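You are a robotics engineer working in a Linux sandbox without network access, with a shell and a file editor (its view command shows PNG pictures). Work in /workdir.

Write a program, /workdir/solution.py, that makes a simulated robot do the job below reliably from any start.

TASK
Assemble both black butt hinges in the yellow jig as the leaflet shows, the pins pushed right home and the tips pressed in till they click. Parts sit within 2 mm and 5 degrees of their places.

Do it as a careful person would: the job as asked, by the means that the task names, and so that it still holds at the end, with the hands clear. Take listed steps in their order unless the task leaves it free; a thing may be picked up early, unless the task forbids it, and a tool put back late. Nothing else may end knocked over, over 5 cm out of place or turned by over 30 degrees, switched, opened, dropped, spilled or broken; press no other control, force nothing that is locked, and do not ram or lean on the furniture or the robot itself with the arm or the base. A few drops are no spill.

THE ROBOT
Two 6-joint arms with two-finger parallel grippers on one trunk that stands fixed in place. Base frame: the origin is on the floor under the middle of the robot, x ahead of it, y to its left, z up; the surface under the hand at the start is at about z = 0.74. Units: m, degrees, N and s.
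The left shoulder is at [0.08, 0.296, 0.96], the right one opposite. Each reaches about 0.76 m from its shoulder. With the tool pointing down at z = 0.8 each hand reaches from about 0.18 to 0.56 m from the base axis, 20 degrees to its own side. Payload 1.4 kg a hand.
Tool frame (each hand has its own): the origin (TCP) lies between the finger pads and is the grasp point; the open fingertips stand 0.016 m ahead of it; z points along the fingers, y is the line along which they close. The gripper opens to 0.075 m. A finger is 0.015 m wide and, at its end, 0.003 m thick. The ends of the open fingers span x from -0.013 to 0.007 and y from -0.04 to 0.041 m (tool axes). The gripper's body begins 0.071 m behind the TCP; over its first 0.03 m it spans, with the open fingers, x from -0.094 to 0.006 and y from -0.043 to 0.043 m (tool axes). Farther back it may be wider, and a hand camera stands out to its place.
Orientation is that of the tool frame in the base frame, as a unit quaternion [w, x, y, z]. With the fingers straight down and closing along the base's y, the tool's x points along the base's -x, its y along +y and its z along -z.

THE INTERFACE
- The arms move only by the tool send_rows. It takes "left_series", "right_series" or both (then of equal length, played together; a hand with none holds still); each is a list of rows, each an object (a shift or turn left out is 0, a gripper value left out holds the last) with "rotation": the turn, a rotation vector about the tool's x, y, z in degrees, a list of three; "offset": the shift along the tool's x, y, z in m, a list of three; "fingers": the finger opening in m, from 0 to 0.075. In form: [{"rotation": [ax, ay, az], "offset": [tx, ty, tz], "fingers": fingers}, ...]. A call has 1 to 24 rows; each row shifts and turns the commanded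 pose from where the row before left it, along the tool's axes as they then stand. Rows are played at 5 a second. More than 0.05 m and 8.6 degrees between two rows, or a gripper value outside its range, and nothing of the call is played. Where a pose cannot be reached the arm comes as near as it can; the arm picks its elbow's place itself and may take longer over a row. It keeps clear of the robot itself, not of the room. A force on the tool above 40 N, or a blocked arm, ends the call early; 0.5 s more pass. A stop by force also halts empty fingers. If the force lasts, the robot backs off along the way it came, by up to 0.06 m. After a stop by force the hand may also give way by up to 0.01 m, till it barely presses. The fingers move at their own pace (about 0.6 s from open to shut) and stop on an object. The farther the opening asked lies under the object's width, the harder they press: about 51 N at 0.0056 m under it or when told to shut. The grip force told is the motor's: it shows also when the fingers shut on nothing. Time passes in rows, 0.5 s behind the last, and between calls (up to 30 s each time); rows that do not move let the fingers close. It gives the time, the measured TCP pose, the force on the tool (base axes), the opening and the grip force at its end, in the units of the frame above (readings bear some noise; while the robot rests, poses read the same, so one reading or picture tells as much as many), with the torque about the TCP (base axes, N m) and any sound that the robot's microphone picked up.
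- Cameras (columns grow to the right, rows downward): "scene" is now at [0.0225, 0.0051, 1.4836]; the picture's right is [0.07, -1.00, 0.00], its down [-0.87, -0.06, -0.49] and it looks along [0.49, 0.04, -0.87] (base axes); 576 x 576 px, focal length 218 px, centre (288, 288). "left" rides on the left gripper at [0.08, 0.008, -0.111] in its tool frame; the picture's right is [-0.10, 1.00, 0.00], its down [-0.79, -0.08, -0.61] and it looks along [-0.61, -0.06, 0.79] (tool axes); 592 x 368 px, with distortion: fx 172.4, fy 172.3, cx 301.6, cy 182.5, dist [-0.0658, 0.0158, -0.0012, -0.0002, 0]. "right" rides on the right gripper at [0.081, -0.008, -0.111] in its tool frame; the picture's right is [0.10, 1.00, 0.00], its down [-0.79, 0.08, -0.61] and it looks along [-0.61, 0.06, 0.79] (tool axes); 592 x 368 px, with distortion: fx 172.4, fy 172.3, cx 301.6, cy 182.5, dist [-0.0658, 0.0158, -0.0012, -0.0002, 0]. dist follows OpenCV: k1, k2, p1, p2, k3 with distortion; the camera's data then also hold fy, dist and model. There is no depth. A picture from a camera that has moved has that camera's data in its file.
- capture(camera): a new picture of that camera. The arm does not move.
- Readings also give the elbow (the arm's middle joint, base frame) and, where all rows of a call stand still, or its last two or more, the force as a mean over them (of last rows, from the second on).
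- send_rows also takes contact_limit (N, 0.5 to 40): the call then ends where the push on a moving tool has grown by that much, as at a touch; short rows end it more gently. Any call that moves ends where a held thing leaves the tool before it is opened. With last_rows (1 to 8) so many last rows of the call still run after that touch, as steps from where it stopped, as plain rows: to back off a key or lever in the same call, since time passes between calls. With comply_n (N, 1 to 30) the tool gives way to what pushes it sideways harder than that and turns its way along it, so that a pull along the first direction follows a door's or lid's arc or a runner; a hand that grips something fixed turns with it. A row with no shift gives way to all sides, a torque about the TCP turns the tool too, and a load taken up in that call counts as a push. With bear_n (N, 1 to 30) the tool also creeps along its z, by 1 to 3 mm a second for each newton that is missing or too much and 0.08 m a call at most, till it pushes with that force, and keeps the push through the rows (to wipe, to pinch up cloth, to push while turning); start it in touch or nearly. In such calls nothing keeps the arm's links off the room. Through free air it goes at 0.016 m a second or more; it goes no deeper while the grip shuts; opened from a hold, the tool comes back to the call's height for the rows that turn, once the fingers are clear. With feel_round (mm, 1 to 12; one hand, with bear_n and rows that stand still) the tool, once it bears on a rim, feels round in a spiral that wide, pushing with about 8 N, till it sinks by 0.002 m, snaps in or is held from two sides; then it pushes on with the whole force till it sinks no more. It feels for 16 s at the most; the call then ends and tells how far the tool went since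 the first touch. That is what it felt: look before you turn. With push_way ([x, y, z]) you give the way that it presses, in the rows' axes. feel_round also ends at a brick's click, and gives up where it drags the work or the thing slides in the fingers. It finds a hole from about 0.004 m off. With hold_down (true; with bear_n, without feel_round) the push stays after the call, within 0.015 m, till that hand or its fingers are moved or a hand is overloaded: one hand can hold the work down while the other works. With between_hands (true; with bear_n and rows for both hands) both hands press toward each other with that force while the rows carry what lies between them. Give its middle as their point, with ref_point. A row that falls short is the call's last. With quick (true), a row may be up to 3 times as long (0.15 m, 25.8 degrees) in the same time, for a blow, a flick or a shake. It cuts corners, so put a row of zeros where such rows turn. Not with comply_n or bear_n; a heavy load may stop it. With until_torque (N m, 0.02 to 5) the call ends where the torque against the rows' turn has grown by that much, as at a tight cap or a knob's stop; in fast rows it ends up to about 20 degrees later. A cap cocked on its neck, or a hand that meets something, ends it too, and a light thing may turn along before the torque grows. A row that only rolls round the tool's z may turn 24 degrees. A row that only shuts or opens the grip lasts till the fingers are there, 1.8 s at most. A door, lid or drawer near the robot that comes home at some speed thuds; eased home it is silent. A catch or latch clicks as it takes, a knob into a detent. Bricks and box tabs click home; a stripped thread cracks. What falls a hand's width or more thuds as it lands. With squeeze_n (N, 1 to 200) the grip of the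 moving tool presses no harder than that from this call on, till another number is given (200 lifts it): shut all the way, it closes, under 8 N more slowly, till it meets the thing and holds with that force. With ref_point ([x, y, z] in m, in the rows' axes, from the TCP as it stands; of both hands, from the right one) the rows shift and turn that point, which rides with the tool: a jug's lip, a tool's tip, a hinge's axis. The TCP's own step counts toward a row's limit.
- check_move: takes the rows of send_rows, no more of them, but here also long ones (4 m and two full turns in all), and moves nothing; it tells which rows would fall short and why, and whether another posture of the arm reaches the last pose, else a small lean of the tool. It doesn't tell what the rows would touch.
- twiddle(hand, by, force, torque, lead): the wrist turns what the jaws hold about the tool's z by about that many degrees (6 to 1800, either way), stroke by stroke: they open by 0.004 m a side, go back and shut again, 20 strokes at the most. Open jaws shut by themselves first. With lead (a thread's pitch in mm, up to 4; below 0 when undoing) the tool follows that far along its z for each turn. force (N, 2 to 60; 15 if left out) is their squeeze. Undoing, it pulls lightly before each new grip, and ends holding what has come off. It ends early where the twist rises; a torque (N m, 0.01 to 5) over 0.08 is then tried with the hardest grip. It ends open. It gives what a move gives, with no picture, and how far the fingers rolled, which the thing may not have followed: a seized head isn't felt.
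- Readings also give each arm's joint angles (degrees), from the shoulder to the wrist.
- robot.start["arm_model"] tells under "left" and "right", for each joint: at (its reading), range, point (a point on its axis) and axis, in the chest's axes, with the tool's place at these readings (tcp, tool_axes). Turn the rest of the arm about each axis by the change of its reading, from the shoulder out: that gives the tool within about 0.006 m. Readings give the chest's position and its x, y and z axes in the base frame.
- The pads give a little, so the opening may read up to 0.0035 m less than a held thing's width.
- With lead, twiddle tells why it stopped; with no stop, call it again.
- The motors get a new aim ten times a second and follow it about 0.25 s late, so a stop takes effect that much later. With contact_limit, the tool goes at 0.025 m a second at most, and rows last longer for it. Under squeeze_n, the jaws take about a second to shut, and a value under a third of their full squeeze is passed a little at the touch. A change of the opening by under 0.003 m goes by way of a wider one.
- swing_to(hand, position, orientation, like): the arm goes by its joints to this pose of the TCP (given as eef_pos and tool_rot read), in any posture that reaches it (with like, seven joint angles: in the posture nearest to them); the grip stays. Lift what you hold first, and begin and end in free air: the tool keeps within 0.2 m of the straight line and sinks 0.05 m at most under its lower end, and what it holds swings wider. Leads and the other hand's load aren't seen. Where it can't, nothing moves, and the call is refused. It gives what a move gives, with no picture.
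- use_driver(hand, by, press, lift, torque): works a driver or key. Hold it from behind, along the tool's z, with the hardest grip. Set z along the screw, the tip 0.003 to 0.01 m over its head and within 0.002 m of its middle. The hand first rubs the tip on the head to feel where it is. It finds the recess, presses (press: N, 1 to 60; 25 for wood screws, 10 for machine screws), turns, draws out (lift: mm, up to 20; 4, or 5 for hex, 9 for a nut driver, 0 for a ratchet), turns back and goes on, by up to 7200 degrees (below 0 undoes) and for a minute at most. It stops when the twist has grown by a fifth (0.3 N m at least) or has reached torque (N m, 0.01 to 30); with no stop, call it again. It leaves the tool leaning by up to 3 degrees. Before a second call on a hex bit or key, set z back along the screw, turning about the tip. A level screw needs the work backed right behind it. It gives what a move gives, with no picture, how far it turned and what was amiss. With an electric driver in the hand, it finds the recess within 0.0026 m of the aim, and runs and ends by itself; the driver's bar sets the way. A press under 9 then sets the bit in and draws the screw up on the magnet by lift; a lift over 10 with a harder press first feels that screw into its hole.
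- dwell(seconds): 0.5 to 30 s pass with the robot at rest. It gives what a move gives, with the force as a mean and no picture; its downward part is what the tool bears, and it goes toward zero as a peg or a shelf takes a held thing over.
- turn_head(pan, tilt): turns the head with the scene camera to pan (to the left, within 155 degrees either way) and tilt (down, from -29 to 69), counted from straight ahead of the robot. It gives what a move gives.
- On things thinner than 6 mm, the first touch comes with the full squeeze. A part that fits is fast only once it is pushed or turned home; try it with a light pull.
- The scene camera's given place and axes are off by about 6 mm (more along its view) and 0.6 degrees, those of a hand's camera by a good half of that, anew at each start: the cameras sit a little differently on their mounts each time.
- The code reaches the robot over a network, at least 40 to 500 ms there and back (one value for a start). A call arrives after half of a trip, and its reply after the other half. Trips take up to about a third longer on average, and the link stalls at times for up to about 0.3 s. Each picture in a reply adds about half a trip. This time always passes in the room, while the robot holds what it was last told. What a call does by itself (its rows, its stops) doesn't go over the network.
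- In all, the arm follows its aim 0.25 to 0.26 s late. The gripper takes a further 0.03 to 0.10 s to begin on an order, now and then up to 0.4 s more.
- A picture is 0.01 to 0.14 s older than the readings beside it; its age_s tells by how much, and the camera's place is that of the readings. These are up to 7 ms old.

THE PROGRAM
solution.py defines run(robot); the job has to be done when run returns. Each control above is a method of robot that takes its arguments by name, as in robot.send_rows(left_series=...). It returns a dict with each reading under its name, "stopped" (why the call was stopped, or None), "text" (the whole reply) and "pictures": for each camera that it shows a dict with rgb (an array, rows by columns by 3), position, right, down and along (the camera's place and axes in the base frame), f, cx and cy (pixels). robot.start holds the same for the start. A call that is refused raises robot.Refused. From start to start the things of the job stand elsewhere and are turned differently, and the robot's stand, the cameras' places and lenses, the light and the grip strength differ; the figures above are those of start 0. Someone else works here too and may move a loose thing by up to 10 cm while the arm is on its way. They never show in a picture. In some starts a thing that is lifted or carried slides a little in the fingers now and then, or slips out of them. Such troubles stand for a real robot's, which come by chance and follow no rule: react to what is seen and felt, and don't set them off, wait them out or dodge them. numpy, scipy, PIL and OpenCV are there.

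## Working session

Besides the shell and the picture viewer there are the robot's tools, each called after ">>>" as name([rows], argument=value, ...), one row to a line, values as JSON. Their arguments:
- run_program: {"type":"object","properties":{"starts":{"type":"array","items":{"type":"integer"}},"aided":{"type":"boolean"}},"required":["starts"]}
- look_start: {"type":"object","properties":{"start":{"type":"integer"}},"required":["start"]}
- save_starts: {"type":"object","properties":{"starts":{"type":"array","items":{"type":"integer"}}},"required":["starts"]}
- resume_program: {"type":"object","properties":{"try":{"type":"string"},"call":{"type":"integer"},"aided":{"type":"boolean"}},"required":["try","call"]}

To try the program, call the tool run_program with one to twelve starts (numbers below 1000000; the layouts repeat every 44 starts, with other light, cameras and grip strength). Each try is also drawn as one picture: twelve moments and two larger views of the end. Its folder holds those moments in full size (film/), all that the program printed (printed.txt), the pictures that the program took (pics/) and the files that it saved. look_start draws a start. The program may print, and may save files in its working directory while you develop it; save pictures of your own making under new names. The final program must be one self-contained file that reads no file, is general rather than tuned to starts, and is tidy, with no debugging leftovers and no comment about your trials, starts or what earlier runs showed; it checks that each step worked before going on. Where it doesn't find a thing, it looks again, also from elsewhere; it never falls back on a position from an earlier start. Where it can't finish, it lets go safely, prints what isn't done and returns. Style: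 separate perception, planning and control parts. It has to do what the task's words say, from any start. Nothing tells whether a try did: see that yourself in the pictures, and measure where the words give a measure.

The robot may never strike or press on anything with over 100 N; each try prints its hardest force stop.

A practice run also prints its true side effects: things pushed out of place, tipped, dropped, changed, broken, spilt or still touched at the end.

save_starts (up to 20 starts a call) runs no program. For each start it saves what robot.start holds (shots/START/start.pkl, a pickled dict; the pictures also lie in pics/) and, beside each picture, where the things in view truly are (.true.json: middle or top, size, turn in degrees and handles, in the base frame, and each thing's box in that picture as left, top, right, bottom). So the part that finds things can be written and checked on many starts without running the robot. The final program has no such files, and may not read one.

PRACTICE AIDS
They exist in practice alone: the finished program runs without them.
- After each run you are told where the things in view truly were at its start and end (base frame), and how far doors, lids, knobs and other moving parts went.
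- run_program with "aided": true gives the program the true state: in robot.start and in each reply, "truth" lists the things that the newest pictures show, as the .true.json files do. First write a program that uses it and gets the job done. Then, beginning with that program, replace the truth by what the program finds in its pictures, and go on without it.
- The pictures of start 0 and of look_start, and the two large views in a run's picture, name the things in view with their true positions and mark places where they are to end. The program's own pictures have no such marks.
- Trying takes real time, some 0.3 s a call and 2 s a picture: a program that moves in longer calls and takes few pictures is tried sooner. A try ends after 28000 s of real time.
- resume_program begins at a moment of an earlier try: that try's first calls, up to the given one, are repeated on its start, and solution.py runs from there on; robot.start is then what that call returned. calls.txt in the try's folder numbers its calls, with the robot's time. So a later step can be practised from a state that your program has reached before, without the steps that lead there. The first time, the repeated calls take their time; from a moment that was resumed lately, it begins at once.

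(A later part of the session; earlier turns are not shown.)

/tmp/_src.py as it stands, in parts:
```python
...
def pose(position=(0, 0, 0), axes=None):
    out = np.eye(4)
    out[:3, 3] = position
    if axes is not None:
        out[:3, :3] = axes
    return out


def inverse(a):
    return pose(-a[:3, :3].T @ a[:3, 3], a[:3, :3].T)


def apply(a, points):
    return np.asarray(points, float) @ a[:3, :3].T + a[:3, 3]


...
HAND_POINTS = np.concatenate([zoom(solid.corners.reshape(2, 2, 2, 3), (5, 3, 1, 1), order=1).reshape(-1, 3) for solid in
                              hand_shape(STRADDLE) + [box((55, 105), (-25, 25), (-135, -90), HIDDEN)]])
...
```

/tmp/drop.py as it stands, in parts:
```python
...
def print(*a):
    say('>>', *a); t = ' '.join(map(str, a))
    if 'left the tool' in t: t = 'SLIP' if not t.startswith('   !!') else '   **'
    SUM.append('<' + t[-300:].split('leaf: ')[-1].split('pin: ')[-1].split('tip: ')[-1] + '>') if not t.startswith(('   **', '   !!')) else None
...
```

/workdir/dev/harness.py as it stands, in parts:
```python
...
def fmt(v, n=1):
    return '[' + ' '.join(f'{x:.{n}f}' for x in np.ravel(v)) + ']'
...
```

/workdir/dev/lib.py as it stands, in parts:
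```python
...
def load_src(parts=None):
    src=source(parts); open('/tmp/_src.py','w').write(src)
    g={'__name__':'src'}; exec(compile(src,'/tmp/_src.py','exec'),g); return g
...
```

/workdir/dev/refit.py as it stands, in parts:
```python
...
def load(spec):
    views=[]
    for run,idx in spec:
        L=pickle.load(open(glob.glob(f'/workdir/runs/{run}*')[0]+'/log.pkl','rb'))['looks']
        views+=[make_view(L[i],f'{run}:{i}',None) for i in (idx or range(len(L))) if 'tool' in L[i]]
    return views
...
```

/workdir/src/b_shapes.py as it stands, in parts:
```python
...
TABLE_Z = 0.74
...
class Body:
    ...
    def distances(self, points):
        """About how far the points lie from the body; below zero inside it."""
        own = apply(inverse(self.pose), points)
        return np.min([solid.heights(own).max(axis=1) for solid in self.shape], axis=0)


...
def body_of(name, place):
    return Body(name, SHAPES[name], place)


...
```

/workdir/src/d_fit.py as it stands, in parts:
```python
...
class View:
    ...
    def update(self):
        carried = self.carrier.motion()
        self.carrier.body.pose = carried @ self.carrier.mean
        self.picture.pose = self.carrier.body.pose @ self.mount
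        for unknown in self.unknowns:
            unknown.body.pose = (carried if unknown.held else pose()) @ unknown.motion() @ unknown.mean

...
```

>>> run_program(starts=[510,516,518,519,520,521,522,523,524,525,526,527], aided=true)

```text
start 510: the program ran to its end; ended at 502 s after 377 calls; force stops 0; side effects: none; picture: runs/038_start510/film.png
truly, at the start (base frame, m): three-knuckle leaf middle [0.597, 0.397, 0.764], turned 8.0 degrees; two-knuckle leaf middle [0.514, 0.397, 0.764], turned 179.0 degrees; button-head pin middle [0.531, -0.302, 0.764], turned 10.0 degrees; three-knuckle leaf middle [0.597, 0.263, 0.764], turned 8.0 degrees; two-knuckle leaf middle [0.522, 0.262, 0.764], turned 180.0 degrees; button-head pin middle [0.579, -0.302, 0.764], turned 10.0 degrees; button tip middle [0.415, 0.296, 0.763], turned 90.0 degrees; button tip middle [0.415, 0.24, 0.763], turned 90.0 degrees
truly, at the end (base frame, m): three-knuckle leaf middle [0.597, 0.397, 0.764], turned 8.0 degrees; two-knuckle leaf middle [0.514, 0.397, 0.764], turned 179.0 degrees; button-head pin middle [0.531, -0.304, 0.764], turned -180.0 degrees; three-knuckle leaf middle [0.597, 0.263, 0.764], turned 8.0 degrees; two-knuckle leaf middle [0.522, 0.262, 0.764], turned 180.0 degrees; button-head pin middle [0.579, -0.299, 0.764], turned 0.0 degrees; button tip middle [0.415, 0.296, 0.763], turned 90.0 degrees; button tip middle [0.427, 0.224, 0.755], turned 0.0 degrees; leaflet middle [0.795, -0.007, 0.873], turned -91.0 degrees
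|p @0.4 |p noplan stow25 <something is in the right hand's way> noplan stow25 [-19,-348,24] @0.0 |p [-100,-331,5] @0.3 |p noplan stow25 [30,-350,24] OTHER-FAIL |t @0.7 |t [-92,138,6] @0.3 |t <something is in the left hand's way> <something is in the left hand's way> <something is in the left hand's way> FAIL calls=377

start 516: the program ran to its end; ended at 417 s after 234 calls; force stops 0; side effects: butt tip on the floor; picture: runs/038_start516/film.png
truly, at the start (base frame, m): three-knuckle leaf middle [0.497, 0.347, 0.764], turned 8.0 degrees; two-knuckle leaf middle [0.414, 0.347, 0.764], turned 179.0 degrees; button-head pin middle [0.431, -0.352, 0.764], turned 10.0 degrees; three-knuckle leaf middle [0.497, 0.213, 0.764], turned 8.0 degrees; two-knuckle leaf middle [0.414, 0.213, 0.764], turned 179.0 degrees; button-head pin middle [0.479, -0.352, 0.764], turned 10.0 degrees; button tip middle [0.315, 0.246, 0.763], turned 90.0 degrees; button tip middle [0.315, 0.19, 0.763], turned 90.0 degrees
truly, at the end (base frame, m): three-knuckle leaf middle [0.497, 0.347, 0.764], turned 8.0 degrees; two-knuckle leaf middle [0.414, 0.347, 0.764], turned 179.0 degrees; button-head pin middle [0.322, -0.159, 0.745], turned -145.0 degrees; three-knuckle leaf middle [0.497, 0.213, 0.764], turned 8.0 degrees; two-knuckle leaf middle [0.414, 0.213, 0.764], turned 179.0 degrees; button-head pin middle [0.479, -0.352, 0.764], turned 10.0 degrees; button tip middle [0.315, 0.246, 0.764], turned -179.0 degrees; leaflet middle [0.698, -0.049, 0.873], turned -96.0 degrees
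|p @0.6 |p [17,-221,5] @0.3 |p [-3,-301,12] @0.6 |p [26,-205,5] @0.7 |p [28,-197,5] @0.1 |p <the right arm fell short of a pose> <the right arm fell short of a pose> <the right arm fell short of a pose> FAIL |t @0.3 |t [-124,190,14] @0.1 |t none none [-132,268,23] OTHER-FAIL 4! calls=234

start 518: the program ran to its end; ended at 463 s after 316 calls; force stops 4, the hardest at 47 N; side effects: butt pin is still touched; picture: runs/038_start518/film.png
truly, at the start (base frame, m): three-knuckle leaf middle [0.447, 0.397, 0.764], turned 8.0 degrees; two-knuckle leaf middle [0.364, 0.397, 0.764], turned 179.0 degrees; button-head pin middle [0.381, -0.302, 0.764], turned 10.0 degrees; three-knuckle leaf middle [0.447, 0.263, 0.764], turned 8.0 degrees; two-knuckle leaf middle [0.364, 0.263, 0.764], turned 179.0 degrees; button-head pin middle [0.429, -0.302, 0.764], turned 10.0 degrees; button tip middle [0.265, 0.296, 0.763], turned 90.0 degrees; button tip middle [0.265, 0.24, 0.763], turned 90.0 degrees; leaflet middle [0.635, 0.031, 0.873], turned -100.0 degrees
truly, at the end (base frame, m): three-knuckle leaf middle [0.447, 0.397, 0.764], turned 8.0 degrees; three-knuckle leaf middle [0.447, 0.263, 0.764], turned 8.0 degrees; two-knuckle leaf middle [0.364, 0.263, 0.764], turned 179.0 degrees; button-head pin middle [0.429, -0.301, 0.764], turned 180.0 degrees; button tip middle [0.265, 0.296, 0.763], turned 90.0 degrees; button tip middle [0.312, 0.215, 0.746], turned -6.0 degrees; leaflet middle [0.635, 0.031, 0.873], turned -100.0 degrees
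|p @0.1 |p noplan stow29 [-23,-352,24] @0.0 |p [-18,-349,13] BADHOLD z-7 t91/92 @0.3 |p none none [25,-352,24] OTHER-FAIL |t @0.2 |t <the left arm stopped in row 1 (left hand): the force on the tool passed its limit at 47 N (the readings are from after the stop); the commanded pose is now the measured one> [-95,194,6] @0.6 |t [-24,135,6] @0.2 |t noplan noplan <nogrip [0.32  0.221 0.749]> noplan stow7 <the left arm stopped in row 1 (left hand): the force on the tool passed its limit at 40 N (the readings are from after the stop); the commanded pose is now the measured one> noplan stow7 <the left arm stopped in row 1 (left hand): the force on the tool passed its limit at 40 N (the readings are from after the stop); the commanded pose is now the measured one> noplan stow7 <the left arm stopped in row 1 (left hand): the force on the tool passed its limit at 40 N (the readings are from after the stop); the commanded pose is now the measured one> FAIL calls=316

start 519: the program ran to its end; ended at 286 s after 156 calls; force stops 6, the hardest at 49 N; side effects: none; picture: runs/038_start519/film.png
truly, at the start (base frame, m): three-knuckle leaf middle [0.447, 0.297, 0.764], turned 8.0 degrees; two-knuckle leaf middle [0.364, 0.297, 0.764], turned 179.0 degrees; button-head pin middle [0.381, -0.402, 0.764], turned 10.0 degrees; three-knuckle leaf middle [0.447, 0.163, 0.764], turned 8.0 degrees; two-knuckle leaf middle [0.364, 0.163, 0.764], turned 179.0 degrees; button-head pin middle [0.429, -0.402, 0.764], turned 10.0 degrees; button tip middle [0.265, 0.196, 0.763], turned 90.0 degrees; button tip middle [0.265, 0.14, 0.763], turned 90.0 degrees; leaflet middle [0.663, 0.023, 0.873], turned -91.0 degrees
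truly, at the end (base frame, m): two-knuckle leaf middle [0.364, 0.297, 0.764], turned 179.0 degrees; button-head pin middle [0.365, -0.307, 0.75], turned -23.0 degrees; three-knuckle leaf middle [0.447, 0.163, 0.764], turned 8.0 degrees; two-knuckle leaf middle [0.364, 0.163, 0.764], turned 179.0 degrees; button-head pin middle [0.429, -0.402, 0.764], turned 10.0 degrees; button tip middle [0.265, 0.196, 0.763], turned 90.0 degrees; button tip middle [0.305, 0.15, 0.746], turned 168.0 degrees; leaflet middle [0.663, 0.023, 0.873], turned -91.0 degrees
|p @0.3 |p <the right arm stopped in row 2 (right hand): the force on the tool passed its limit at 41 N (the readings are from after the stop); the commanded pose is now the measured one> <the right arm stopped in row 2 (right hand): the force on the tool passed its limit at 42 N (the readings are from after the stop); the commanded pose is now the measured one> <the right arm stopped in row 1 (right hand): the force on the tool passed its limit at 49 N (the readings are from after the stop); the commanded pose is now the measured one> FAIL |t @0.0 |t noplan stow7 <the left arm stopped in row 3 (left hand): the force on the tool passed its limit at 40 N (the readings are from after the stop); the commanded pose is now the measured one> <the left arm stopped in row 1 (left hand): the force on the tool passed its limit at 43 N (the readings are from after the stop); the commanded pose is now the measured one> <the left arm stopped in row 1 (left hand): the force on the tool passed its limit at 42 N (the readings are from after the stop); the commanded pose is now the measured one> FAIL calls=156

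start 520: the program ran to its end; ended at 467 s after 330 calls; force stops 0; side effects: butt tip on the floor; picture: runs/038_start520/film.png
truly, at the start (base frame, m): three-knuckle leaf middle [0.497, 0.297, 0.764], turned 8.0 degrees; two-knuckle leaf middle [0.414, 0.297, 0.764], turned 179.0 degrees; button-head pin middle [0.431, -0.402, 0.764], turned 10.0 degrees; three-knuckle leaf middle [0.497, 0.163, 0.764], turned 8.0 degrees; two-knuckle leaf middle [0.414, 0.163, 0.764], turned 179.0 degrees; button-head pin middle [0.479, -0.402, 0.764], turned 10.0 degrees; button tip middle [0.315, 0.196, 0.763], turned 90.0 degrees; button tip middle [0.315, 0.14, 0.763], turned 90.0 degrees; leaflet middle [0.68, -0.017, 0.873], turned -79.0 degrees
truly, at the end (base frame, m): three-knuckle leaf middle [0.497, 0.297, 0.764], turned 8.0 degrees; two-knuckle leaf middle [0.414, 0.297, 0.764], turned 179.0 degrees; button-head pin middle [0.43, -0.206, 0.745], turned -158.0 degrees; three-knuckle leaf middle [0.497, 0.163, 0.764], turned 8.0 degrees; two-knuckle leaf middle [0.414, 0.163, 0.764], turned 179.0 degrees; button-head pin middle [0.433, -0.41, 0.765], turned 174.0 degrees; button tip middle [0.315, 0.195, 0.764], turned -180.0 degrees; leaflet middle [0.68, -0.017, 0.873], turned -79.0 degrees
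|p @0.1 |p [-53,-330,9] @0.3 |p [6,-277,11] @0.7 |p [30,-193,5] @0.5 |p [16,-251,11] @0.4 |p [12,-244,11] @0.1 |p noplan stow26 [-20,-351,24] <SLIP> |t @0.2 |t [-117,196,15] @0.2 |t [-46,116,6] @0.2 |t none none [-133,270,23] OTHER-FAIL calls=330

start 521: the program ran to its end; ended at 704 s after 518 calls; force stops 0; side effects: none; picture: runs/038_start521/film.png
truly, at the start (base frame, m): three-knuckle leaf middle [0.447, 0.447, 0.764], turned 8.0 degrees; two-knuckle leaf middle [0.364, 0.447, 0.764], turned 179.0 degrees; button-head pin middle [0.381, -0.252, 0.764], turned 10.0 degrees; three-knuckle leaf middle [0.447, 0.313, 0.764], turned 8.0 degrees; two-knuckle leaf middle [0.364, 0.313, 0.764], turned 179.0 degrees; button-head pin middle [0.429, -0.252, 0.764], turned 10.0 degrees; button tip middle [0.265, 0.346, 0.763], turned 90.0 degrees; button tip middle [0.265, 0.29, 0.763], turned 90.0 degrees; leaflet middle [0.647, 0.011, 0.873], turned -86.0 degrees
truly, at the end (base frame, m): three-knuckle leaf middle [0.447, 0.447, 0.764], turned 8.0 degrees; button-head pin middle [0.381, -0.254, 0.764], turned 0.0 degrees; three-knuckle leaf middle [0.447, 0.313, 0.764], turned 8.0 degrees; two-knuckle leaf middle [0.364, 0.313, 0.764], turned 179.0 degrees; button-head pin middle [0.429, -0.249, 0.764], turned 0.0 degrees; button tip middle [0.265, 0.346, 0.763], turned 90.0 degrees; button tip middle [0.265, 0.288, 0.764], turned 1.0 degrees; leaflet middle [0.647, 0.011, 0.873], turned -86.0 degrees
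|p @0.5 |p [-104,-216,5] @0.5 |p [-40,-231,10] @0.1 |p noplan stow29 [-21,-349,24] @0.7 |p [-51,-198,5] @0.3 |p noplan stow25 <the fingers did not close on the pin> noplan stow25 [27,-349,24] OTHER-FAIL |t @0.1 |t noplan stow7 [-132,213,23] @0.3 |t noplan stow5 [-132,212,23] @0.5 |t [-103,150,6] @0.2 |t noplan stow7 [-132,213,23] @0.4 |t [-110,171,6] @0.2 |t <something is in the left hand's way> [-117,191,15] calls=518

start 522: the program ran to its end; ended at 409 s after 234 calls; force stops 0; side effects: butt tip on the floor; picture: runs/038_start522/film.png
truly, at the start (base frame, m): three-knuckle leaf middle [0.597, 0.297, 0.764], turned 8.0 degrees; two-knuckle leaf middle [0.514, 0.297, 0.764], turned 179.0 degrees; button-head pin middle [0.531, -0.402, 0.764], turned 10.0 degrees; three-knuckle leaf middle [0.597, 0.163, 0.764], turned 8.0 degrees; two-knuckle leaf middle [0.514, 0.163, 0.764], turned 179.0 degrees; button-head pin middle [0.579, -0.402, 0.764], turned 10.0 degrees; button tip middle [0.415, 0.196, 0.763], turned 90.0 degrees; button tip middle [0.415, 0.14, 0.763], turned 90.0 degrees
truly, at the end (base frame, m): three-knuckle leaf middle [0.597, 0.297, 0.764], turned 8.0 degrees; two-knuckle leaf middle [0.514, 0.297, 0.764], turned 179.0 degrees; button-head pin middle [0.562, -0.304, 0.75], turned -147.0 degrees; three-knuckle leaf middle [0.597, 0.163, 0.764], turned 8.0 degrees; two-knuckle leaf middle [0.514, 0.163, 0.764], turned 179.0 degrees; button-head pin middle [0.579, -0.402, 0.764], turned 0.0 degrees; button tip middle [0.415, 0.195, 0.764], turned 180.0 degrees; leaflet middle [0.777, -0.096, 0.873], turned -90.0 degrees
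|p @0.5 |p [14,-223,5] @0.2 |p [-6,-303,13] @0.4 |p <something is in the right hand's way> <something is in the right hand's way> <something is in the right hand's way> FAIL |t @0.7 |t [-85,128,6] @0.1 |t none none none [-137,265,23] OTHER-FAIL calls=234

start 523: the program ran to its end; ended at 500 s after 343 calls; force stops 0; side effects: butt tip is still touched; picture: runs/038_start523/film.png
truly, at the start (base frame, m): three-knuckle leaf middle [0.447, 0.247, 0.764], turned 8.0 degrees; two-knuckle leaf middle [0.364, 0.247, 0.764], turned 179.0 degrees; button-head pin middle [0.381, -0.452, 0.764], turned 10.0 degrees; three-knuckle leaf middle [0.447, 0.113, 0.764], turned 8.0 degrees; two-knuckle leaf middle [0.364, 0.113, 0.764], turned 179.0 degrees; button-head pin middle [0.429, -0.452, 0.764], turned 10.0 degrees; button tip middle [0.265, 0.146, 0.763], turned 90.0 degrees; button tip middle [0.265, 0.09, 0.763], turned 90.0 degrees; leaflet middle [0.637, 0.01, 0.873], turned -81.0 degrees
truly, at the end (base frame, m): three-knuckle leaf middle [0.447, 0.247, 0.764], turned 8.0 degrees; two-knuckle leaf middle [0.364, 0.247, 0.764], turned 179.0 degrees; button-head pin middle [0.306, -0.359, 0.745], turned -34.0 degrees; three-knuckle leaf middle [0.447, 0.113, 0.764], turned 8.0 degrees; two-knuckle leaf middle [0.364, 0.113, 0.764], turned 179.0 degrees; button-head pin middle [0.429, -0.452, 0.764], turned 10.0 degrees; button tip middle [0.265, 0.144, 0.764], turned 180.0 degrees; leaflet middle [0.637, 0.01, 0.873], turned -81.0 degrees
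|p @0.3 |p [-93,-262,5] <a place is out of the arm's reach> <putting back: a pose is out of the right arm's reach> |p [-96,-260,5] <a place is out of the arm's reach> <putting back: a pose is out of the right arm's reach> |p [-98,-257,5] <a place is out of the arm's reach> <putting back: a pose is out of the right arm's reach> |p [-99,-256,5] <a place is out of the arm's reach> <putting back: a pose is out of the right arm's reach> |p [-102,-254,5] <a place is out of the arm's reach> <putting back: a pose is out of the right arm's reach> |p [-102,-253,5] <a place is out of the arm's reach> <putting back: a pose is out of the right arm's reach> |t @0.4 |t [-110,171,6] @0.6 |t [-104,162,6] @0.6 |t [-83,133,6] @0.0 |t [-135,211,23] @0.0 |t none none <the left arm fell short of a pose> none [-135,267,23] OTHER-FAIL calls=343

start 524: the program ran to its end; ended at 590 s after 436 calls; force stops 0; side effects: none; picture: runs/038_start524/film.png
truly, at the start (base frame, m): three-knuckle leaf middle [0.497, 0.247, 0.764], turned 8.0 degrees; two-knuckle leaf middle [0.414, 0.247, 0.764], turned 179.0 degrees; button-head pin middle [0.431, -0.452, 0.764], turned 10.0 degrees; three-knuckle leaf middle [0.497, 0.113, 0.764], turned 8.0 degrees; two-knuckle leaf middle [0.414, 0.113, 0.764], turned 179.0 degrees; button-head pin middle [0.479, -0.452, 0.764], turned 10.0 degrees; button tip middle [0.315, 0.146, 0.763], turned 90.0 degrees; button tip middle [0.315, 0.09, 0.763], turned 90.0 degrees; leaflet middle [0.679, -0.149, 0.873], turned -88.0 degrees
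truly, at the end (base frame, m): three-knuckle leaf middle [0.497, 0.247, 0.764], turned 8.0 degrees; two-knuckle leaf middle [0.414, 0.247, 0.764], turned 179.0 degrees; button-head pin middle [0.483, -0.301, 0.745], turned -178.0 degrees; three-knuckle leaf middle [0.497, 0.113, 0.764], turned 8.0 degrees; two-knuckle leaf middle [0.415, 0.113, 0.764], turned 180.0 degrees; button-head pin middle [0.479, -0.452, 0.764], turned 10.0 degrees; button tip middle [0.315, 0.144, 0.764], turned -4.0 degrees; leaflet middle [0.679, -0.149, 0.873], turned -88.0 degrees
|p @0.2 |p [-1,-312,13] @0.2 |p [-12,-308,12] @0.6 |p [27,-200,5] <a place is out of the arm's reach> <putting back: a pose is out of the right arm's reach> |p [28,-200,5] <a place is out of the arm's reach> <putting back: a pose is out of the right arm's reach> |p [29,-200,5] <a place is out of the arm's reach> <putting back: a pose is out of the right arm's reach> |p [30,-200,5] <a place is out of the arm's reach> <putting back: a pose is out of the right arm's reach> |t @0.7 |t [9,119,6] @0.6 |t [-16,135,6] @0.3 |t <the fingers did not close on the tip> [-68,168,14] @0.6 |t <SLIP> [-38,101,6] @0.1 |t none none none [-130,270,23] OTHER-FAIL calls=436

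start 525: the program ran to its end; ended at 654 s after 437 calls; force stops 0; side effects: butt tip on the floor; picture: runs/038_start525/film.png
truly, at the start (base frame, m): three-knuckle leaf middle [0.597, 0.297, 0.764], turned 8.0 degrees; two-knuckle leaf middle [0.516, 0.298, 0.764], turned 178.0 degrees; button-head pin middle [0.531, -0.402, 0.764], turned 10.0 degrees; three-knuckle leaf middle [0.597, 0.163, 0.764], turned 8.0 degrees; two-knuckle leaf middle [0.514, 0.163, 0.764], turned 179.0 degrees; button-head pin middle [0.579, -0.402, 0.764], turned 10.0 degrees; button tip middle [0.415, 0.196, 0.763], turned 90.0 degrees; button tip middle [0.415, 0.14, 0.763], turned 90.0 degrees
truly, at the end (base frame, m): three-knuckle leaf middle [0.597, 0.297, 0.764], turned 8.0 degrees; two-knuckle leaf middle [0.516, 0.298, 0.764], turned 178.0 degrees; button-head pin middle [0.56, -0.409, 0.753], turned -177.0 degrees; three-knuckle leaf middle [0.597, 0.163, 0.764], turned 8.0 degrees; two-knuckle leaf middle [0.514, 0.163, 0.764], turned 179.0 degrees; button-head pin middle [0.597, -0.384, 0.752], turned 51.0 degrees; button tip middle [0.415, 0.195, 0.764], turned -178.0 degrees; leaflet middle [0.795, -0.052, 0.873], turned -98.0 degrees
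|p <SLIP> |p [-20,-355,24] @0.2 |p [-31,-307,13] @0.6 |p [-42,-223,5] <a pose is out of the right arm's reach> <putting back: something is in the right hand's way> 24! <letting go: a pose is out of the right arm's reach> |p [1,-363,13] @0.2 |p [-28,-296,12] @0.5 |p [-47,-229,5] BADHOLD z5 t88/93 <a pose is out of the right arm's reach> <putting back: something is in the right hand's way> 25! <letting go: a pose is out of the right arm's reach> |t @0.7 |t [-95,147,6] @0.1 |t noplan stow8 [-136,216,23] @0.2 |t noplan stow8 [-136,215,23] @0.3 |t [-122,122,6] @0.2 |t none none none [-136,272,23] OTHER-FAIL 4! calls=437

start 526: the program ran to its end; ended at 453 s after 283 calls; force stops 0; side effects: none; picture: runs/038_start526/film.png
truly, at the start (base frame, m): three-knuckle leaf middle [0.597, 0.297, 0.764], turned 8.0 degrees; two-knuckle leaf middle [0.514, 0.297, 0.764], turned 179.0 degrees; button-head pin middle [0.531, -0.402, 0.764], turned 10.0 degrees; three-knuckle leaf middle [0.597, 0.163, 0.764], turned 8.0 degrees; two-knuckle leaf middle [0.514, 0.163, 0.764], turned 179.0 degrees; button-head pin middle [0.579, -0.402, 0.764], turned 10.0 degrees; button tip middle [0.415, 0.196, 0.763], turned 90.0 degrees; button tip middle [0.415, 0.14, 0.763], turned 90.0 degrees
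truly, at the end (base frame, m): two-knuckle leaf middle [0.514, 0.297, 0.764], turned 179.0 degrees; button-head pin middle [0.567, -0.382, 0.753], turned -2.0 degrees; three-knuckle leaf middle [0.597, 0.163, 0.764], turned 8.0 degrees; two-knuckle leaf middle [0.514, 0.163, 0.764], turned 179.0 degrees; button-head pin middle [0.531, -0.4, 0.764], turned 0.0 degrees; button tip middle [0.415, 0.196, 0.763], turned 90.0 degrees; button tip middle [0.415, 0.141, 0.763], turned 180.0 degrees; leaflet middle [0.797, -0.044, 0.873], turned -85.0 degrees
|p @0.2 |p noplan noplan <nogrip [ 0.56  -0.384  0.753]> [29,-348,24] OTHER-FAIL |t @0.4 |t [-111,170,6] @0.0 |t [-134,209,23] @0.6 |t [-100,147,6] BADHOLD z-3 t90/90 @0.3 |t noplan stow7 [-135,211,23] @0.6 |t [-101,156,6] @0.7 |t [-81,121,6] calls=283

start 527: the program ran to its end; ended at 371 s after 229 calls; force stops 0; side effects: none; picture: runs/038_start527/film.png
truly, at the start (base frame, m): three-knuckle leaf middle [0.497, 0.297, 0.764], turned 8.0 degrees; two-knuckle leaf middle [0.414, 0.297, 0.764], turned 179.0 degrees; button-head pin middle [0.431, -0.402, 0.764], turned 10.0 degrees; three-knuckle leaf middle [0.497, 0.163, 0.764], turned 8.0 degrees; two-knuckle leaf middle [0.414, 0.163, 0.764], turned 179.0 degrees; button-head pin middle [0.479, -0.402, 0.764], turned 10.0 degrees; button tip middle [0.315, 0.196, 0.763], turned 90.0 degrees; button tip middle [0.315, 0.14, 0.763], turned 90.0 degrees; leaflet middle [0.692, -0.048, 0.873], turned -93.0 degrees
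truly, at the end (base frame, m): three-knuckle leaf middle [0.497, 0.297, 0.764], turned 8.0 degrees; two-knuckle leaf middle [0.414, 0.297, 0.764], turned 179.0 degrees; button-head pin middle [0.431, -0.401, 0.764], turned 0.0 degrees; three-knuckle leaf middle [0.497, 0.163, 0.764], turned 8.0 degrees; two-knuckle leaf middle [0.414, 0.163, 0.764], turned 179.0 degrees; button-head pin middle [0.479, -0.402, 0.764], turned 2.0 degrees; button tip middle [0.315, 0.196, 0.763], turned 90.0 degrees; button tip middle [0.315, 0.14, 0.763], turned 90.0 degrees
|p @0.7 |p [24,-204,5] <the right arm fell short of a pose> <putting back: a pose is out of the right arm's reach> 39! |p <the right arm fell short of a pose> <the right arm fell short of a pose> <the right arm fell short of a pose> <the right arm fell short of a pose> [-22,-346,24] @0.3 |p [4,-270,11] <a place is out of the arm's reach> <putting back: a pose is out of the right arm's reach> 25! |p [2,-269,11] @0.5 |p [9,-248,11] @0.6 |p [23,-210,5] <the right arm fell short of a pose> <putting back: a pose is out of the right arm's reach> 38! <lf.play([twisted(self.reading_at(goal), self.lead) for goal in goals], **options)
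                       ~~~~~~~~~~~~~~~^^^^^^
  File "solution.py", line 1226, in reading_at
    raise Trouble(f"a pose is out of the {self.name} arm's reach")
<run_path>.Trouble: a pose is out of the right arm's reach
> calls=229
```

```bash
cd /workdir; cat > dev/y7.py <<'EOF'
import sys; sys.path.insert(0,'/workdir/dev')
from lib import *
g=load_src(); exec(open('/workdir/dev/harness.py').read(),g); globals().update(g)
def probe(log,li):
    r=log['looks'][li]; arm=r['arm']; corr=r['tool']@inverse(r['reading']); scene=[body_of(*b) for b in r['scene']]
    cs=[]
    for c in log['calls'][r['call']:]:
        if c[1]=='capture': break
        cs.append(c)
    c=max(cs,key=lambda c:np.linalg.norm(c[3][arm+'_force'])); q=c[3][arm+'_tool_rot']
    t=corr@pose(c[3][arm+'_eef_pos'],Rotation.from_quat([*q[1:],q[0]]).as_matrix()); pts=apply(t,HAND_POINTS)
    out=[f'table {(pts[:,2].min()-TABLE_Z)*1000:.1f}']
    for b in scene:
        d=b.distances(pts)
        if d.min()<0.005: out.append(f'{b.name} {d.min()*1000:.1f} at {fmt(apply(inverse(b.pose),pts[d.argmin()])*1000,0)} hand{fmt(HAND_POINTS[d.argmin()]*1000,0)}')
    L=r['line']; print('   ',L.split()[0],'err'+L.split('err')[-1][:16] if 'err' in L else '','F',[int(np.linalg.norm(c[3][arm+'_force'])) for c in cs][:9],fmt(c[3][arm+'_force'],0),*out)
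for d in sorted(glob.glob(f'/workdir/runs/{sys.argv[1]}_*')):
    log=pickle.load(open(d+'/log.pkl','rb')); N=log['notes']; last=None
    for i,l in enumerate(N):
        if l.startswith('>> ') and not l.startswith(('>>    ','>> putting','>> letting')) and any(k in l for k in ("hand's way",'passed its limit','did not close')):
            li=int([x for x in N[:i] if x.startswith('L')][-1].split()[0][1:]); plan=[x for x in N[:i] if ' plan (' in x][-1]
            see=[x for x in N[:i] if ' see ' in x and 'False' in x][-1]
            key=see.split('TRUE')[-1][:4]
            if key==last: continue
            last=key; print(d[-3:],l[3:40],'|',see[7:62],plan[8:50]); probe(log,li)
EOF
python3 dev/y7.py 038; grep -B3 -m1 "fell short" runs/038_start516/notes.txt | cut -c1-150;  grep -B2 -m3 "fell short" runs/038_start527/notes.txt | cut -c1-150
```

```text
510 pin: something is in the right hand's | pin [533.0 -245.6 751.2] yaw -1.4 tilt 7.2 False  TRUE[ (s30 l8>-0) -1 grip [-1.5 25.3 10.7] strai
    L9 err[1.2 -0.2 -0.9]  F [4, 6, 9, 12, 13, 15, 2, 1, 1] [-6 -6 13] table 7.4 pin rack 0.3 at [-44 60 8] hand[6 11 16]
510 tip: something is in the left hand's  | tip [438.5 222.3 754.8] yaw -2.6 tilt 0.0 False  TRUE[- (s30 l0>0) 1 grip [0.0 13.7 12.3] strain 0
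    L62 err[-1.1 1.3 -0.2]  F [6, 9, 15, 18, 20, 1, 1, 0, 2] [-2 9 18] table 17.2 tip rack 0.2 at [-0 -33 17] hand[6 -14 16] tip 4.2 at [-9 14 4] hand[2 -11 16]
518 tip: the left arm stopped in row 1 (l | tip [310.9 225.8 746.4] yaw -0.3 tilt 0.0 False  TRUE[- (s30 l0>0) 1 grip [0.0 13.7 12.3] strain 0
    L45 err[-1.1 2.1 -0.6]  F [11, 21, 28, 34, 39, 0, 1, 1, 2] [-5 14 36] table 5.6 leaf tray 1.4 at [-86 -99 8] hand[6 14 13] tip rack 3.6 at [25 -38 11] hand[6 -15 10] tip 3.2 at [-10 12 1] hand[2 -11 16]
518 tip: the left arm stopped in row 1 (l | tip [320.7 221.0 746.4] yaw -4.2 tilt 0.0 False  TRUE[- (s0 l16>0) 1 grip [-3.7 7.3 13.0] strain 0
    L64 err[0.1 2.6 -0.6] t F [8, 6, 7, 10, 14, 16, 18, 1, 1] [-8 -2 16] table 1.6 leaf tray 0.9 at [-81 -119 8] hand[-4 11 16] tip 4.6 at [-10 3 -4] hand[-4 -11 16]
518 tip: the left arm stopped in row 1 (l | tip [320.4 221.2 746.4] yaw -8.2 tilt 0.0 False  TRUE[- (s0 l16>0) 1 grip [-3.7 7.3 13.0] strain 0
    L69 err[0.3 2.9 0.4] ti F [5, 4, 8, 10, 16, 15, 16, 3, 7] [-8 -1 14] table 1.1 leaf tray 0.4 at [-82 -119 8] hand[-4 11 16] tip 4.3 at [11 3 2] hand[-4 11 16]
518 tip: the left arm stopped in row 1 (l | tip [320.5 220.9 746.4] yaw -10.5 tilt 0.0 False  TRUE[ (s0 l16>0) 1 grip [-3.7 7.3 13.0] strain 0
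    L74 err[-0.8 2.9 0.4] t F [9, 10, 13, 15, 18, 21, 24, 0, 0] [-10 -2 23] table 1.4 leaf tray 0.8 at [-83 -119 8] hand[-4 11 16] tip 3.8 at [10 4 2] hand[-4 11 16]
519 pin: the right arm stopped in row 2 ( | pin [345.8 -314.3 750.8] yaw -0.9 tilt 7.9 False  TRUE[ (s25 l16>-0) -1 grip [-3.4 -11.0 12.0] str
    L8 err[-0.3 6.7 -1.4]  F [15, 25, 32, 1, 3, 2, 1, 0, 2] [-14 -2 29] table 16.2 pin rack 2.1 at [-30 43 23] hand[6 -14 16] pin 4.9 at [7 -14 9] hand[4 -11 16]
519 tip: the left arm stopped in row 3 (l | tip [291.8 153.0 746.4] yaw -13.5 tilt 0.0 False  TRUE[ (s10 l16>0) 1 grip [-3.9 7.1 13.7] strain 
    L25 err[0.2 -5.2 -0.6]  F [0, 0, 2, 0, 2] [-2 1 -0] table 112.5
521 pin: the fingers did not close on the | pin [372.3 -185.1 751.3] yaw -3.0 tilt 6.5 False  TRUE[ (s30 l12>0) -1 grip [-2.2 25.3 10.6] strai
    L40 err[-0.5 2.4 -0.7]  F [5, 11, 13, 14, 18, 20, 21, 22, 24] [-9 -5 22] table 3.2 pin rack 0.8 at [-28 63 8] hand[6 -11 16]
521 tip: something is in the left hand's  | tip [288.6 275.2 754.8] yaw -3.8 tilt 0.0 False  TRUE[- (s30 l-8>0) 1 grip [1.1 16.6 7.7] strain 0
    L115 err[3.5 1.3 0.8] ti F [8, 16, 21, 27, 32, 34, 6, 6, 1] [1 9 33] table 10.7 tip rack 1.4 at [0 -36 17] hand[6 -14 13] tip 3.5 at [10 13 -1] hand[-0 11 16]
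522 pin: something is in the right hand's | pin [569.0 -316.7 750.9] yaw 2.0 tilt 6.9 False  TRUE[1 (s25 l4>20) -1 grip [-0.9 -11.0 12.5] stra
    L20 err[-1.6 3.6 -1.5]  F [6, 7, 9, 12, 2, 1, 1, 6, 4] [-6 -1 11] table 22.8 pin rack 3.2 at [20 44 25] hand[6 -11 16] pin -2.4 at [0 84 0] hand[6 -14 16]
524 tip: the fingers did not close on the | tip [370.5 50.3 753.8] yaw -2.6 tilt 0.0 False  TRUE[-7 (s30 l12>12) 1 grip [-1.6 16.6 7.6] strain
    L62 err[1.9 -0.8 -0.2]  F [6, 2, 6, 5, 9, 12, 11, 15, 13] [-8 6 11] table 2.8 leaf tray 0.5 at [-64 -124 8] hand[6 11 16] tip 3.4 at [10 9 2] hand[-5 11 13]
L33 c132 survey r surprise[1.2 1.1 -1.0 -0.1 -0.2 -0.2] sup 0.71/524 0.5s
   see pin [305.2 -138.5 745.5] yaw -127.0 tilt 0.3 False  TRUE[-128 -139 5] err[-0.3 0.4 0.4] tilt88 z[0.736, 0.754] 4.8s
   plan (s30 l0>0) -1 grip [0.0 -11.7 12.3] strain 0.0 0.0 1.1s
>> pin: the right arm fell short of a pose
L9 c45 take r surprise[0.0 -1.6 -0.2 -0.1 -0.0 -0.3] sup 0.86/274 0.84/37 moved[0.1 0.0 -0.0 0.1 -0.0 -0.1] TRUE[25 -186 5] err[-0.2 0.7 -0.5] tilt88 
L10 c52 take r surprise[0.5 -0.9 -0.2 0.2 -0.1 -0.1] sup 0.94/218 0.60/17 slid[-0.0 0.0 0.1 -0.0 0.0 0.1] TRUE[25 -185 55] err[0.1 -1.1 0.2] tilt88 z[
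>> pin: the right arm fell short of a pose
--
   feed False c58-68 short 39.4 till 20.0 miss [-5.7 2.9 39.4 0.6 1.3 0.0] F [-0.8 -0.8 3.9] lead [15 -7 -17 -1 -3 -0]
=== pin 2 c70
>> pin: the right arm fell short of a pose
>> pin: the right arm fell short of a pose
```

```bash
cd /workdir; cat > dev/y8.py <<'EOF'
import sys; sys.path.insert(0,'/workdir/dev')
from lib import *
for run,n in (('038_start527',4),('038_start516',2),('038_start523',1)):
    log=pickle.load(open(f'/workdir/runs/{run}/log.pkl','rb')); k=0
    for c in log['calls']:
        t=c[3].get('text','')
        if 'out of reach' in t and k<n:
            k+=1; arm='left' if 'left_series' in c[2] else 'right'
            print(run[-3:],c[0],len(c[2][arm+'_series']),c[3][arm+'_eef_pos'],c[3][arm+'_joint angles'],[l[:210] for l in t.split('\n') if 'out of reach' in l][0])
F=[]
for d in glob.glob('/workdir/runs/036_*'):
    log=pickle.load(open(d+'/log.pkl','rb')); F+=[r['force'] for r in log['looks']]
F=np.array(F); print(len(F),np.percentile(F[:,2],[0,1,50,99,100]),np.percentile(np.linalg.norm(F,axis=1),[50,90,99,100]))
print(log['calls'][0][3].keys())
EOF
python3 dev/y8.py; python3 - <<'EOF'
import pickle
s=pickle.load(open('/workdir/shots/2000/start.pkl','rb')); print(s['arm_model']['right']['range'])
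EOF
```

```text
527 57 1 [0.4316, -0.4619, 0.803] [-26.5, 57.4, 0.0, 62.1, 83.9, 69.4, -114.0] right hand out of reach, approached as far as the arm can: row 1 (row 1: joint 4 at its end (1 is at the shoulder); short by 0.005 m and 1.0 degrees)
527 71 4 [0.4328, -0.4716, 0.7957] [-27.6, 59.3, 0.0, 60.2, 83.8, 69.5, -114.3] right hand out of reach, approached as far as the arm can: row 1 (row 1: joint 4 at its end (1 is at the shoulder); short by 0.008 m and 0.0 degrees)
527 72 4 [0.4331, -0.4717, 0.7999] [-27.6, 58.5, 0.0, 60.6, 83.9, 69.4, -114.3] right hand out of reach, approached as far as the arm can: row 1 (row 1: joint 4 at its end (1 is at the shoulder); short by 0.006 m and 0.0 degrees)
527 73 4 [0.4299, -0.4699, 0.8066] [-27.6, 56.9, 0.0, 62.0, 84.0, 69.4, -114.3] right hand out of reach, approached as far as the arm can: row 2 (row 2: joint 4 at its end (1 is at the shoulder); short by 0.006 m and 1.0 degrees)
516 133 12 [0.2753, -0.1069, 0.8124] [50.8, 13.7, 0.0, 130.7, 30.9, 119.8, 79.8] right hand out of reach, approached as far as the arm can: row 11 (row 11: the arm would meet the robot's body; short by 0.003 m and 1.0 degrees)
516 141 13 [0.2727, -0.1084, 0.8124] [51.0, 13.1, 0.0, 131.4, 30.7, 119.6, 79.2] right hand out of reach, approached as far as the arm can: row 12 (row 12: the arm would meet the robot's body; short by 0.004 m and 2.0 degrees)
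523 313 8 [0.2046, -0.0396, 0.8677] [65.9, 29.3, 0.0, 92.8, 52.2, 88.1, 1.7] left hand out of reach, approached as far as the arm can: row 5 (row 5: the arm would meet the robot's body; short by 0.022 m and 1.0 degrees)
1093 [-2.7 -2.4 -0.2  1.5  3.6] [1.61864141 3.83561963 5.43422487 6.29285309]
dict_keys(['stopped', 'text', 't', 'left_eef_pos', 'left_tool_rot', 'left_force', 'left_torque', 'left_finger_gap', 'left_finger_force', 'left_joint angles', 'left_elbow', 'right_eef_pos', 'right_tool_rot', 'right_force', 'right_torque', 'right_finger_gap', 'right_finger_force', 'right_joint angles', 'right_elbow', 'chest position', 'chest axes', 'head pan, tilt', 'truth'])
[[-148.0, 173.0], [-88.0, 118.0], [0.0, 0.0], [2.0, 175.0], [-88.0, 88.0], [2.0, 178.0], [-118.0, 118.0]]
```

```bash
cd /workdir && ls && wc -l src/*.py && cat dev/build.py && cat dev/full.py
```

```text
dev
pics
runs
shots
solution.py
src
start0
   90 src/a_base.py
  259 src/b_shapes.py
  180 src/c_vision.py
  394 src/d_fit.py
  251 src/e_plan.py
  171 src/f_control.py
  568 src/g_job.py
 1913 total
# usage: build.py [experiment.py [run_dir checkpoint]] | final
import sys, base64, zlib; sys.path.insert(0,'/workdir/dev')
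from lib import *
s=source()
if sys.argv[1]!='final':
    s+=open('/workdir/dev/harness.py').read()
    if len(sys.argv)>2:
        blob=pickle.load(open(sys.argv[2]+'/log.pkl','rb'))['states'][sys.argv[3]]
        st=pickle.loads(blob)
        s+='\nimport base64, zlib\nBLOB=zlib.decompress(base64.b64decode(%r))\n'%base64.b64encode(zlib.compress(blob)).decode()
    s+='\n'+open(sys.argv[1]).read()
open('/workdir/solution.py','w').write(s); compile(s,'solution.py','exec'); print(len(s))
_run, _feed, _head_gap, _press, _sway, _plan, _survey, _point, _for_part = run, Arm.feed, head_gap, Arm.press, Arm.sway, plan_transfer, Bench.survey, with_point_seen, Hands.for_part
MAXT = 5
class Abort(Exception): pass
def feed(self, goal, way, till, slack, steer):
    n = self.robot.n; ok = _feed(self, goal, way, till, slack, steer)
    say(f'   feed {ok} c{n}-{self.robot.n} short {self.short(goal, way) / MM:.1f} till {till / MM:.1f} miss', fmt(twist_between(goal, self.tool) * U), 'F', fmt(self.force), 'lead', fmt(twist_between(self.reading, self.command) * U, 0))
    if not ok and self.short(goal, way) > till + 2.5 * MM: SUM.append(f'{self.short(goal, way) / MM:.0f}!')
    return ok
def trace(self, n, goal):
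    err = self.error.predict(self.angles, self.travel)[0]; out = []
    for c in CALLS[n:]:
        r = c[3]
        if f'{self.name}_eef_pos' in r:
            out.append(fmt((np.array(r[f'{self.name}_eef_pos']) + err[:3] - goal[:3, 3]) * 1000) + 'F' + fmt(r[f'{self.name}_force'], 0) + (str(r.get('heard') or '')))
            if r.get('heard'): SUM.append(f'{r["heard"]}{abs(r[self.name + "_force"][1]):.0f}')
    return ' '.join(out)
def press(self, goal, *a, **k):
    n = len(CALLS); ok = _press(self, goal, *a, **k); say('   press', ok, trace(self, n, goal)); SUM.append('P'); return ok
def sway(self, goal, *a, **k):
    n = len(CALLS); ok = _sway(self, goal, *a, **k); say('   sway', ok, trace(self, n, goal)); SUM.append('sway' + '-+'[int(ok)]); return ok
def head_gap(*a):
    g = _head_gap(*a); say(f'   gap {g / MM:.2f}'); SUM.append(f'g{g / MM:.1f}'); return g
_holes = hole_offsets
def hole_offsets(p, leaf):
    o = _holes(p, leaf); say('   holes', leaf.name[:3], ' '.join(fmt(x[:2] * 1000) if np.isfinite(x[0]) else '-' for x in o)); return o
def with_point_seen(view, pin):
    p = _point(view, pin); d = (apply(p, PIN_LENGTH * Y) - apply(pin.pose, PIN_LENGTH * Y)) * 1000
    if d.any(): say('   point', fmt(d)); SUM.append(f'pt{d[2]:.0f}')
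    return p
def plan_transfer(kin, sides, part, seat, obstacles, **k):
    t0 = time.process_time(); plan = _plan(kin, sides, part, seat, obstacles, **k)
    if not plan: say('   no plan', sides); SUM.append('noplan'); return plan
    grip, arrival = plan; z = grip[:3, 2]; z2 = (inverse(seat) @ arrival @ grip)[:3, 2]
    t = f'(s{np.arcsin(abs(z[1])) / DEG:.0f} l{np.arctan2(z[0], -z[2]) / DEG:.0f}>{np.arctan2(z2[0], -z2[2]) / DEG:.0f})'
    if k: SUM.append(f'stow{grip[1, 3] * 1000:.0f}')
    say('   plan', t, sides, 'grip', fmt(grip[:3, 3] * 1000), f'strain {kin.strain(part.pose @ grip):.1f} {kin.strain(arrival @ grip):.1f} {time.process_time() - t0:.1f}s'); return plan
def survey(self, arm, name, point):
    t0 = time.process_time(); parts = _survey(self, arm, name, point)
    for b in parts:
        say('   see', b.name, fmt(b.centre() * 1000), 'yaw', round(heading(b.pose) / DEG, 1), 'tilt', round(np.arccos(min(b.pose[2, 2], 1)) / DEG, 1), self.in_slot(b), truth_of(self, arm.robot, b), f'{time.process_time() - t0:.1f}s')
        if not self.in_slot(b): SUM.append('stray')
    if not parts: SUM.append('none')
    return parts
def for_part(self, name):
    checkpoint(self.bench, self); say(f'=== {name} c{self.left.robot.n} t={self.left.robot.t}'); SUM.append('|' + {LEAF3: '3', LEAF2: '2'}.get(name, name[0]))
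    if sum(s.startswith('<') for s in SUM) > MAXT or self.left.robot.n > 1300: raise Abort()
    return _for_part(self, name)
_print = print
def say(*a): NOTES.append(' '.join(map(str, a)))
def print(*a):
    say('>>', *a); t = ' '.join(map(str, a))
    if 'left the tool' in t: t = 'SLIP' if not t.startswith('   !!') else '   **'
    SUM.append('<' + t[-300:].split('leaf: ')[-1].split('pin: ')[-1].split('tip: ')[-1] + '>') if not t.startswith(('   **', '   !!')) else None
Arm.feed, Arm.press, Arm.sway, Bench.survey, Hands.for_part = feed, press, sway, survey, for_part
@guarded
def _go(robot):
    try:
        if 'BLOB' in globals(): finish(*restore(robot, BLOB))
        else: _run(robot)
    except Abort: SUM.append('ABORT')
def run(robot):
    _go(robot); open('notes.txt', 'w').write('\n'.join(NOTES) + '\n'); _print(' '.join(SUM), f'calls={len(CALLS)} t={CALLS[-1][3].get("t")}')
```

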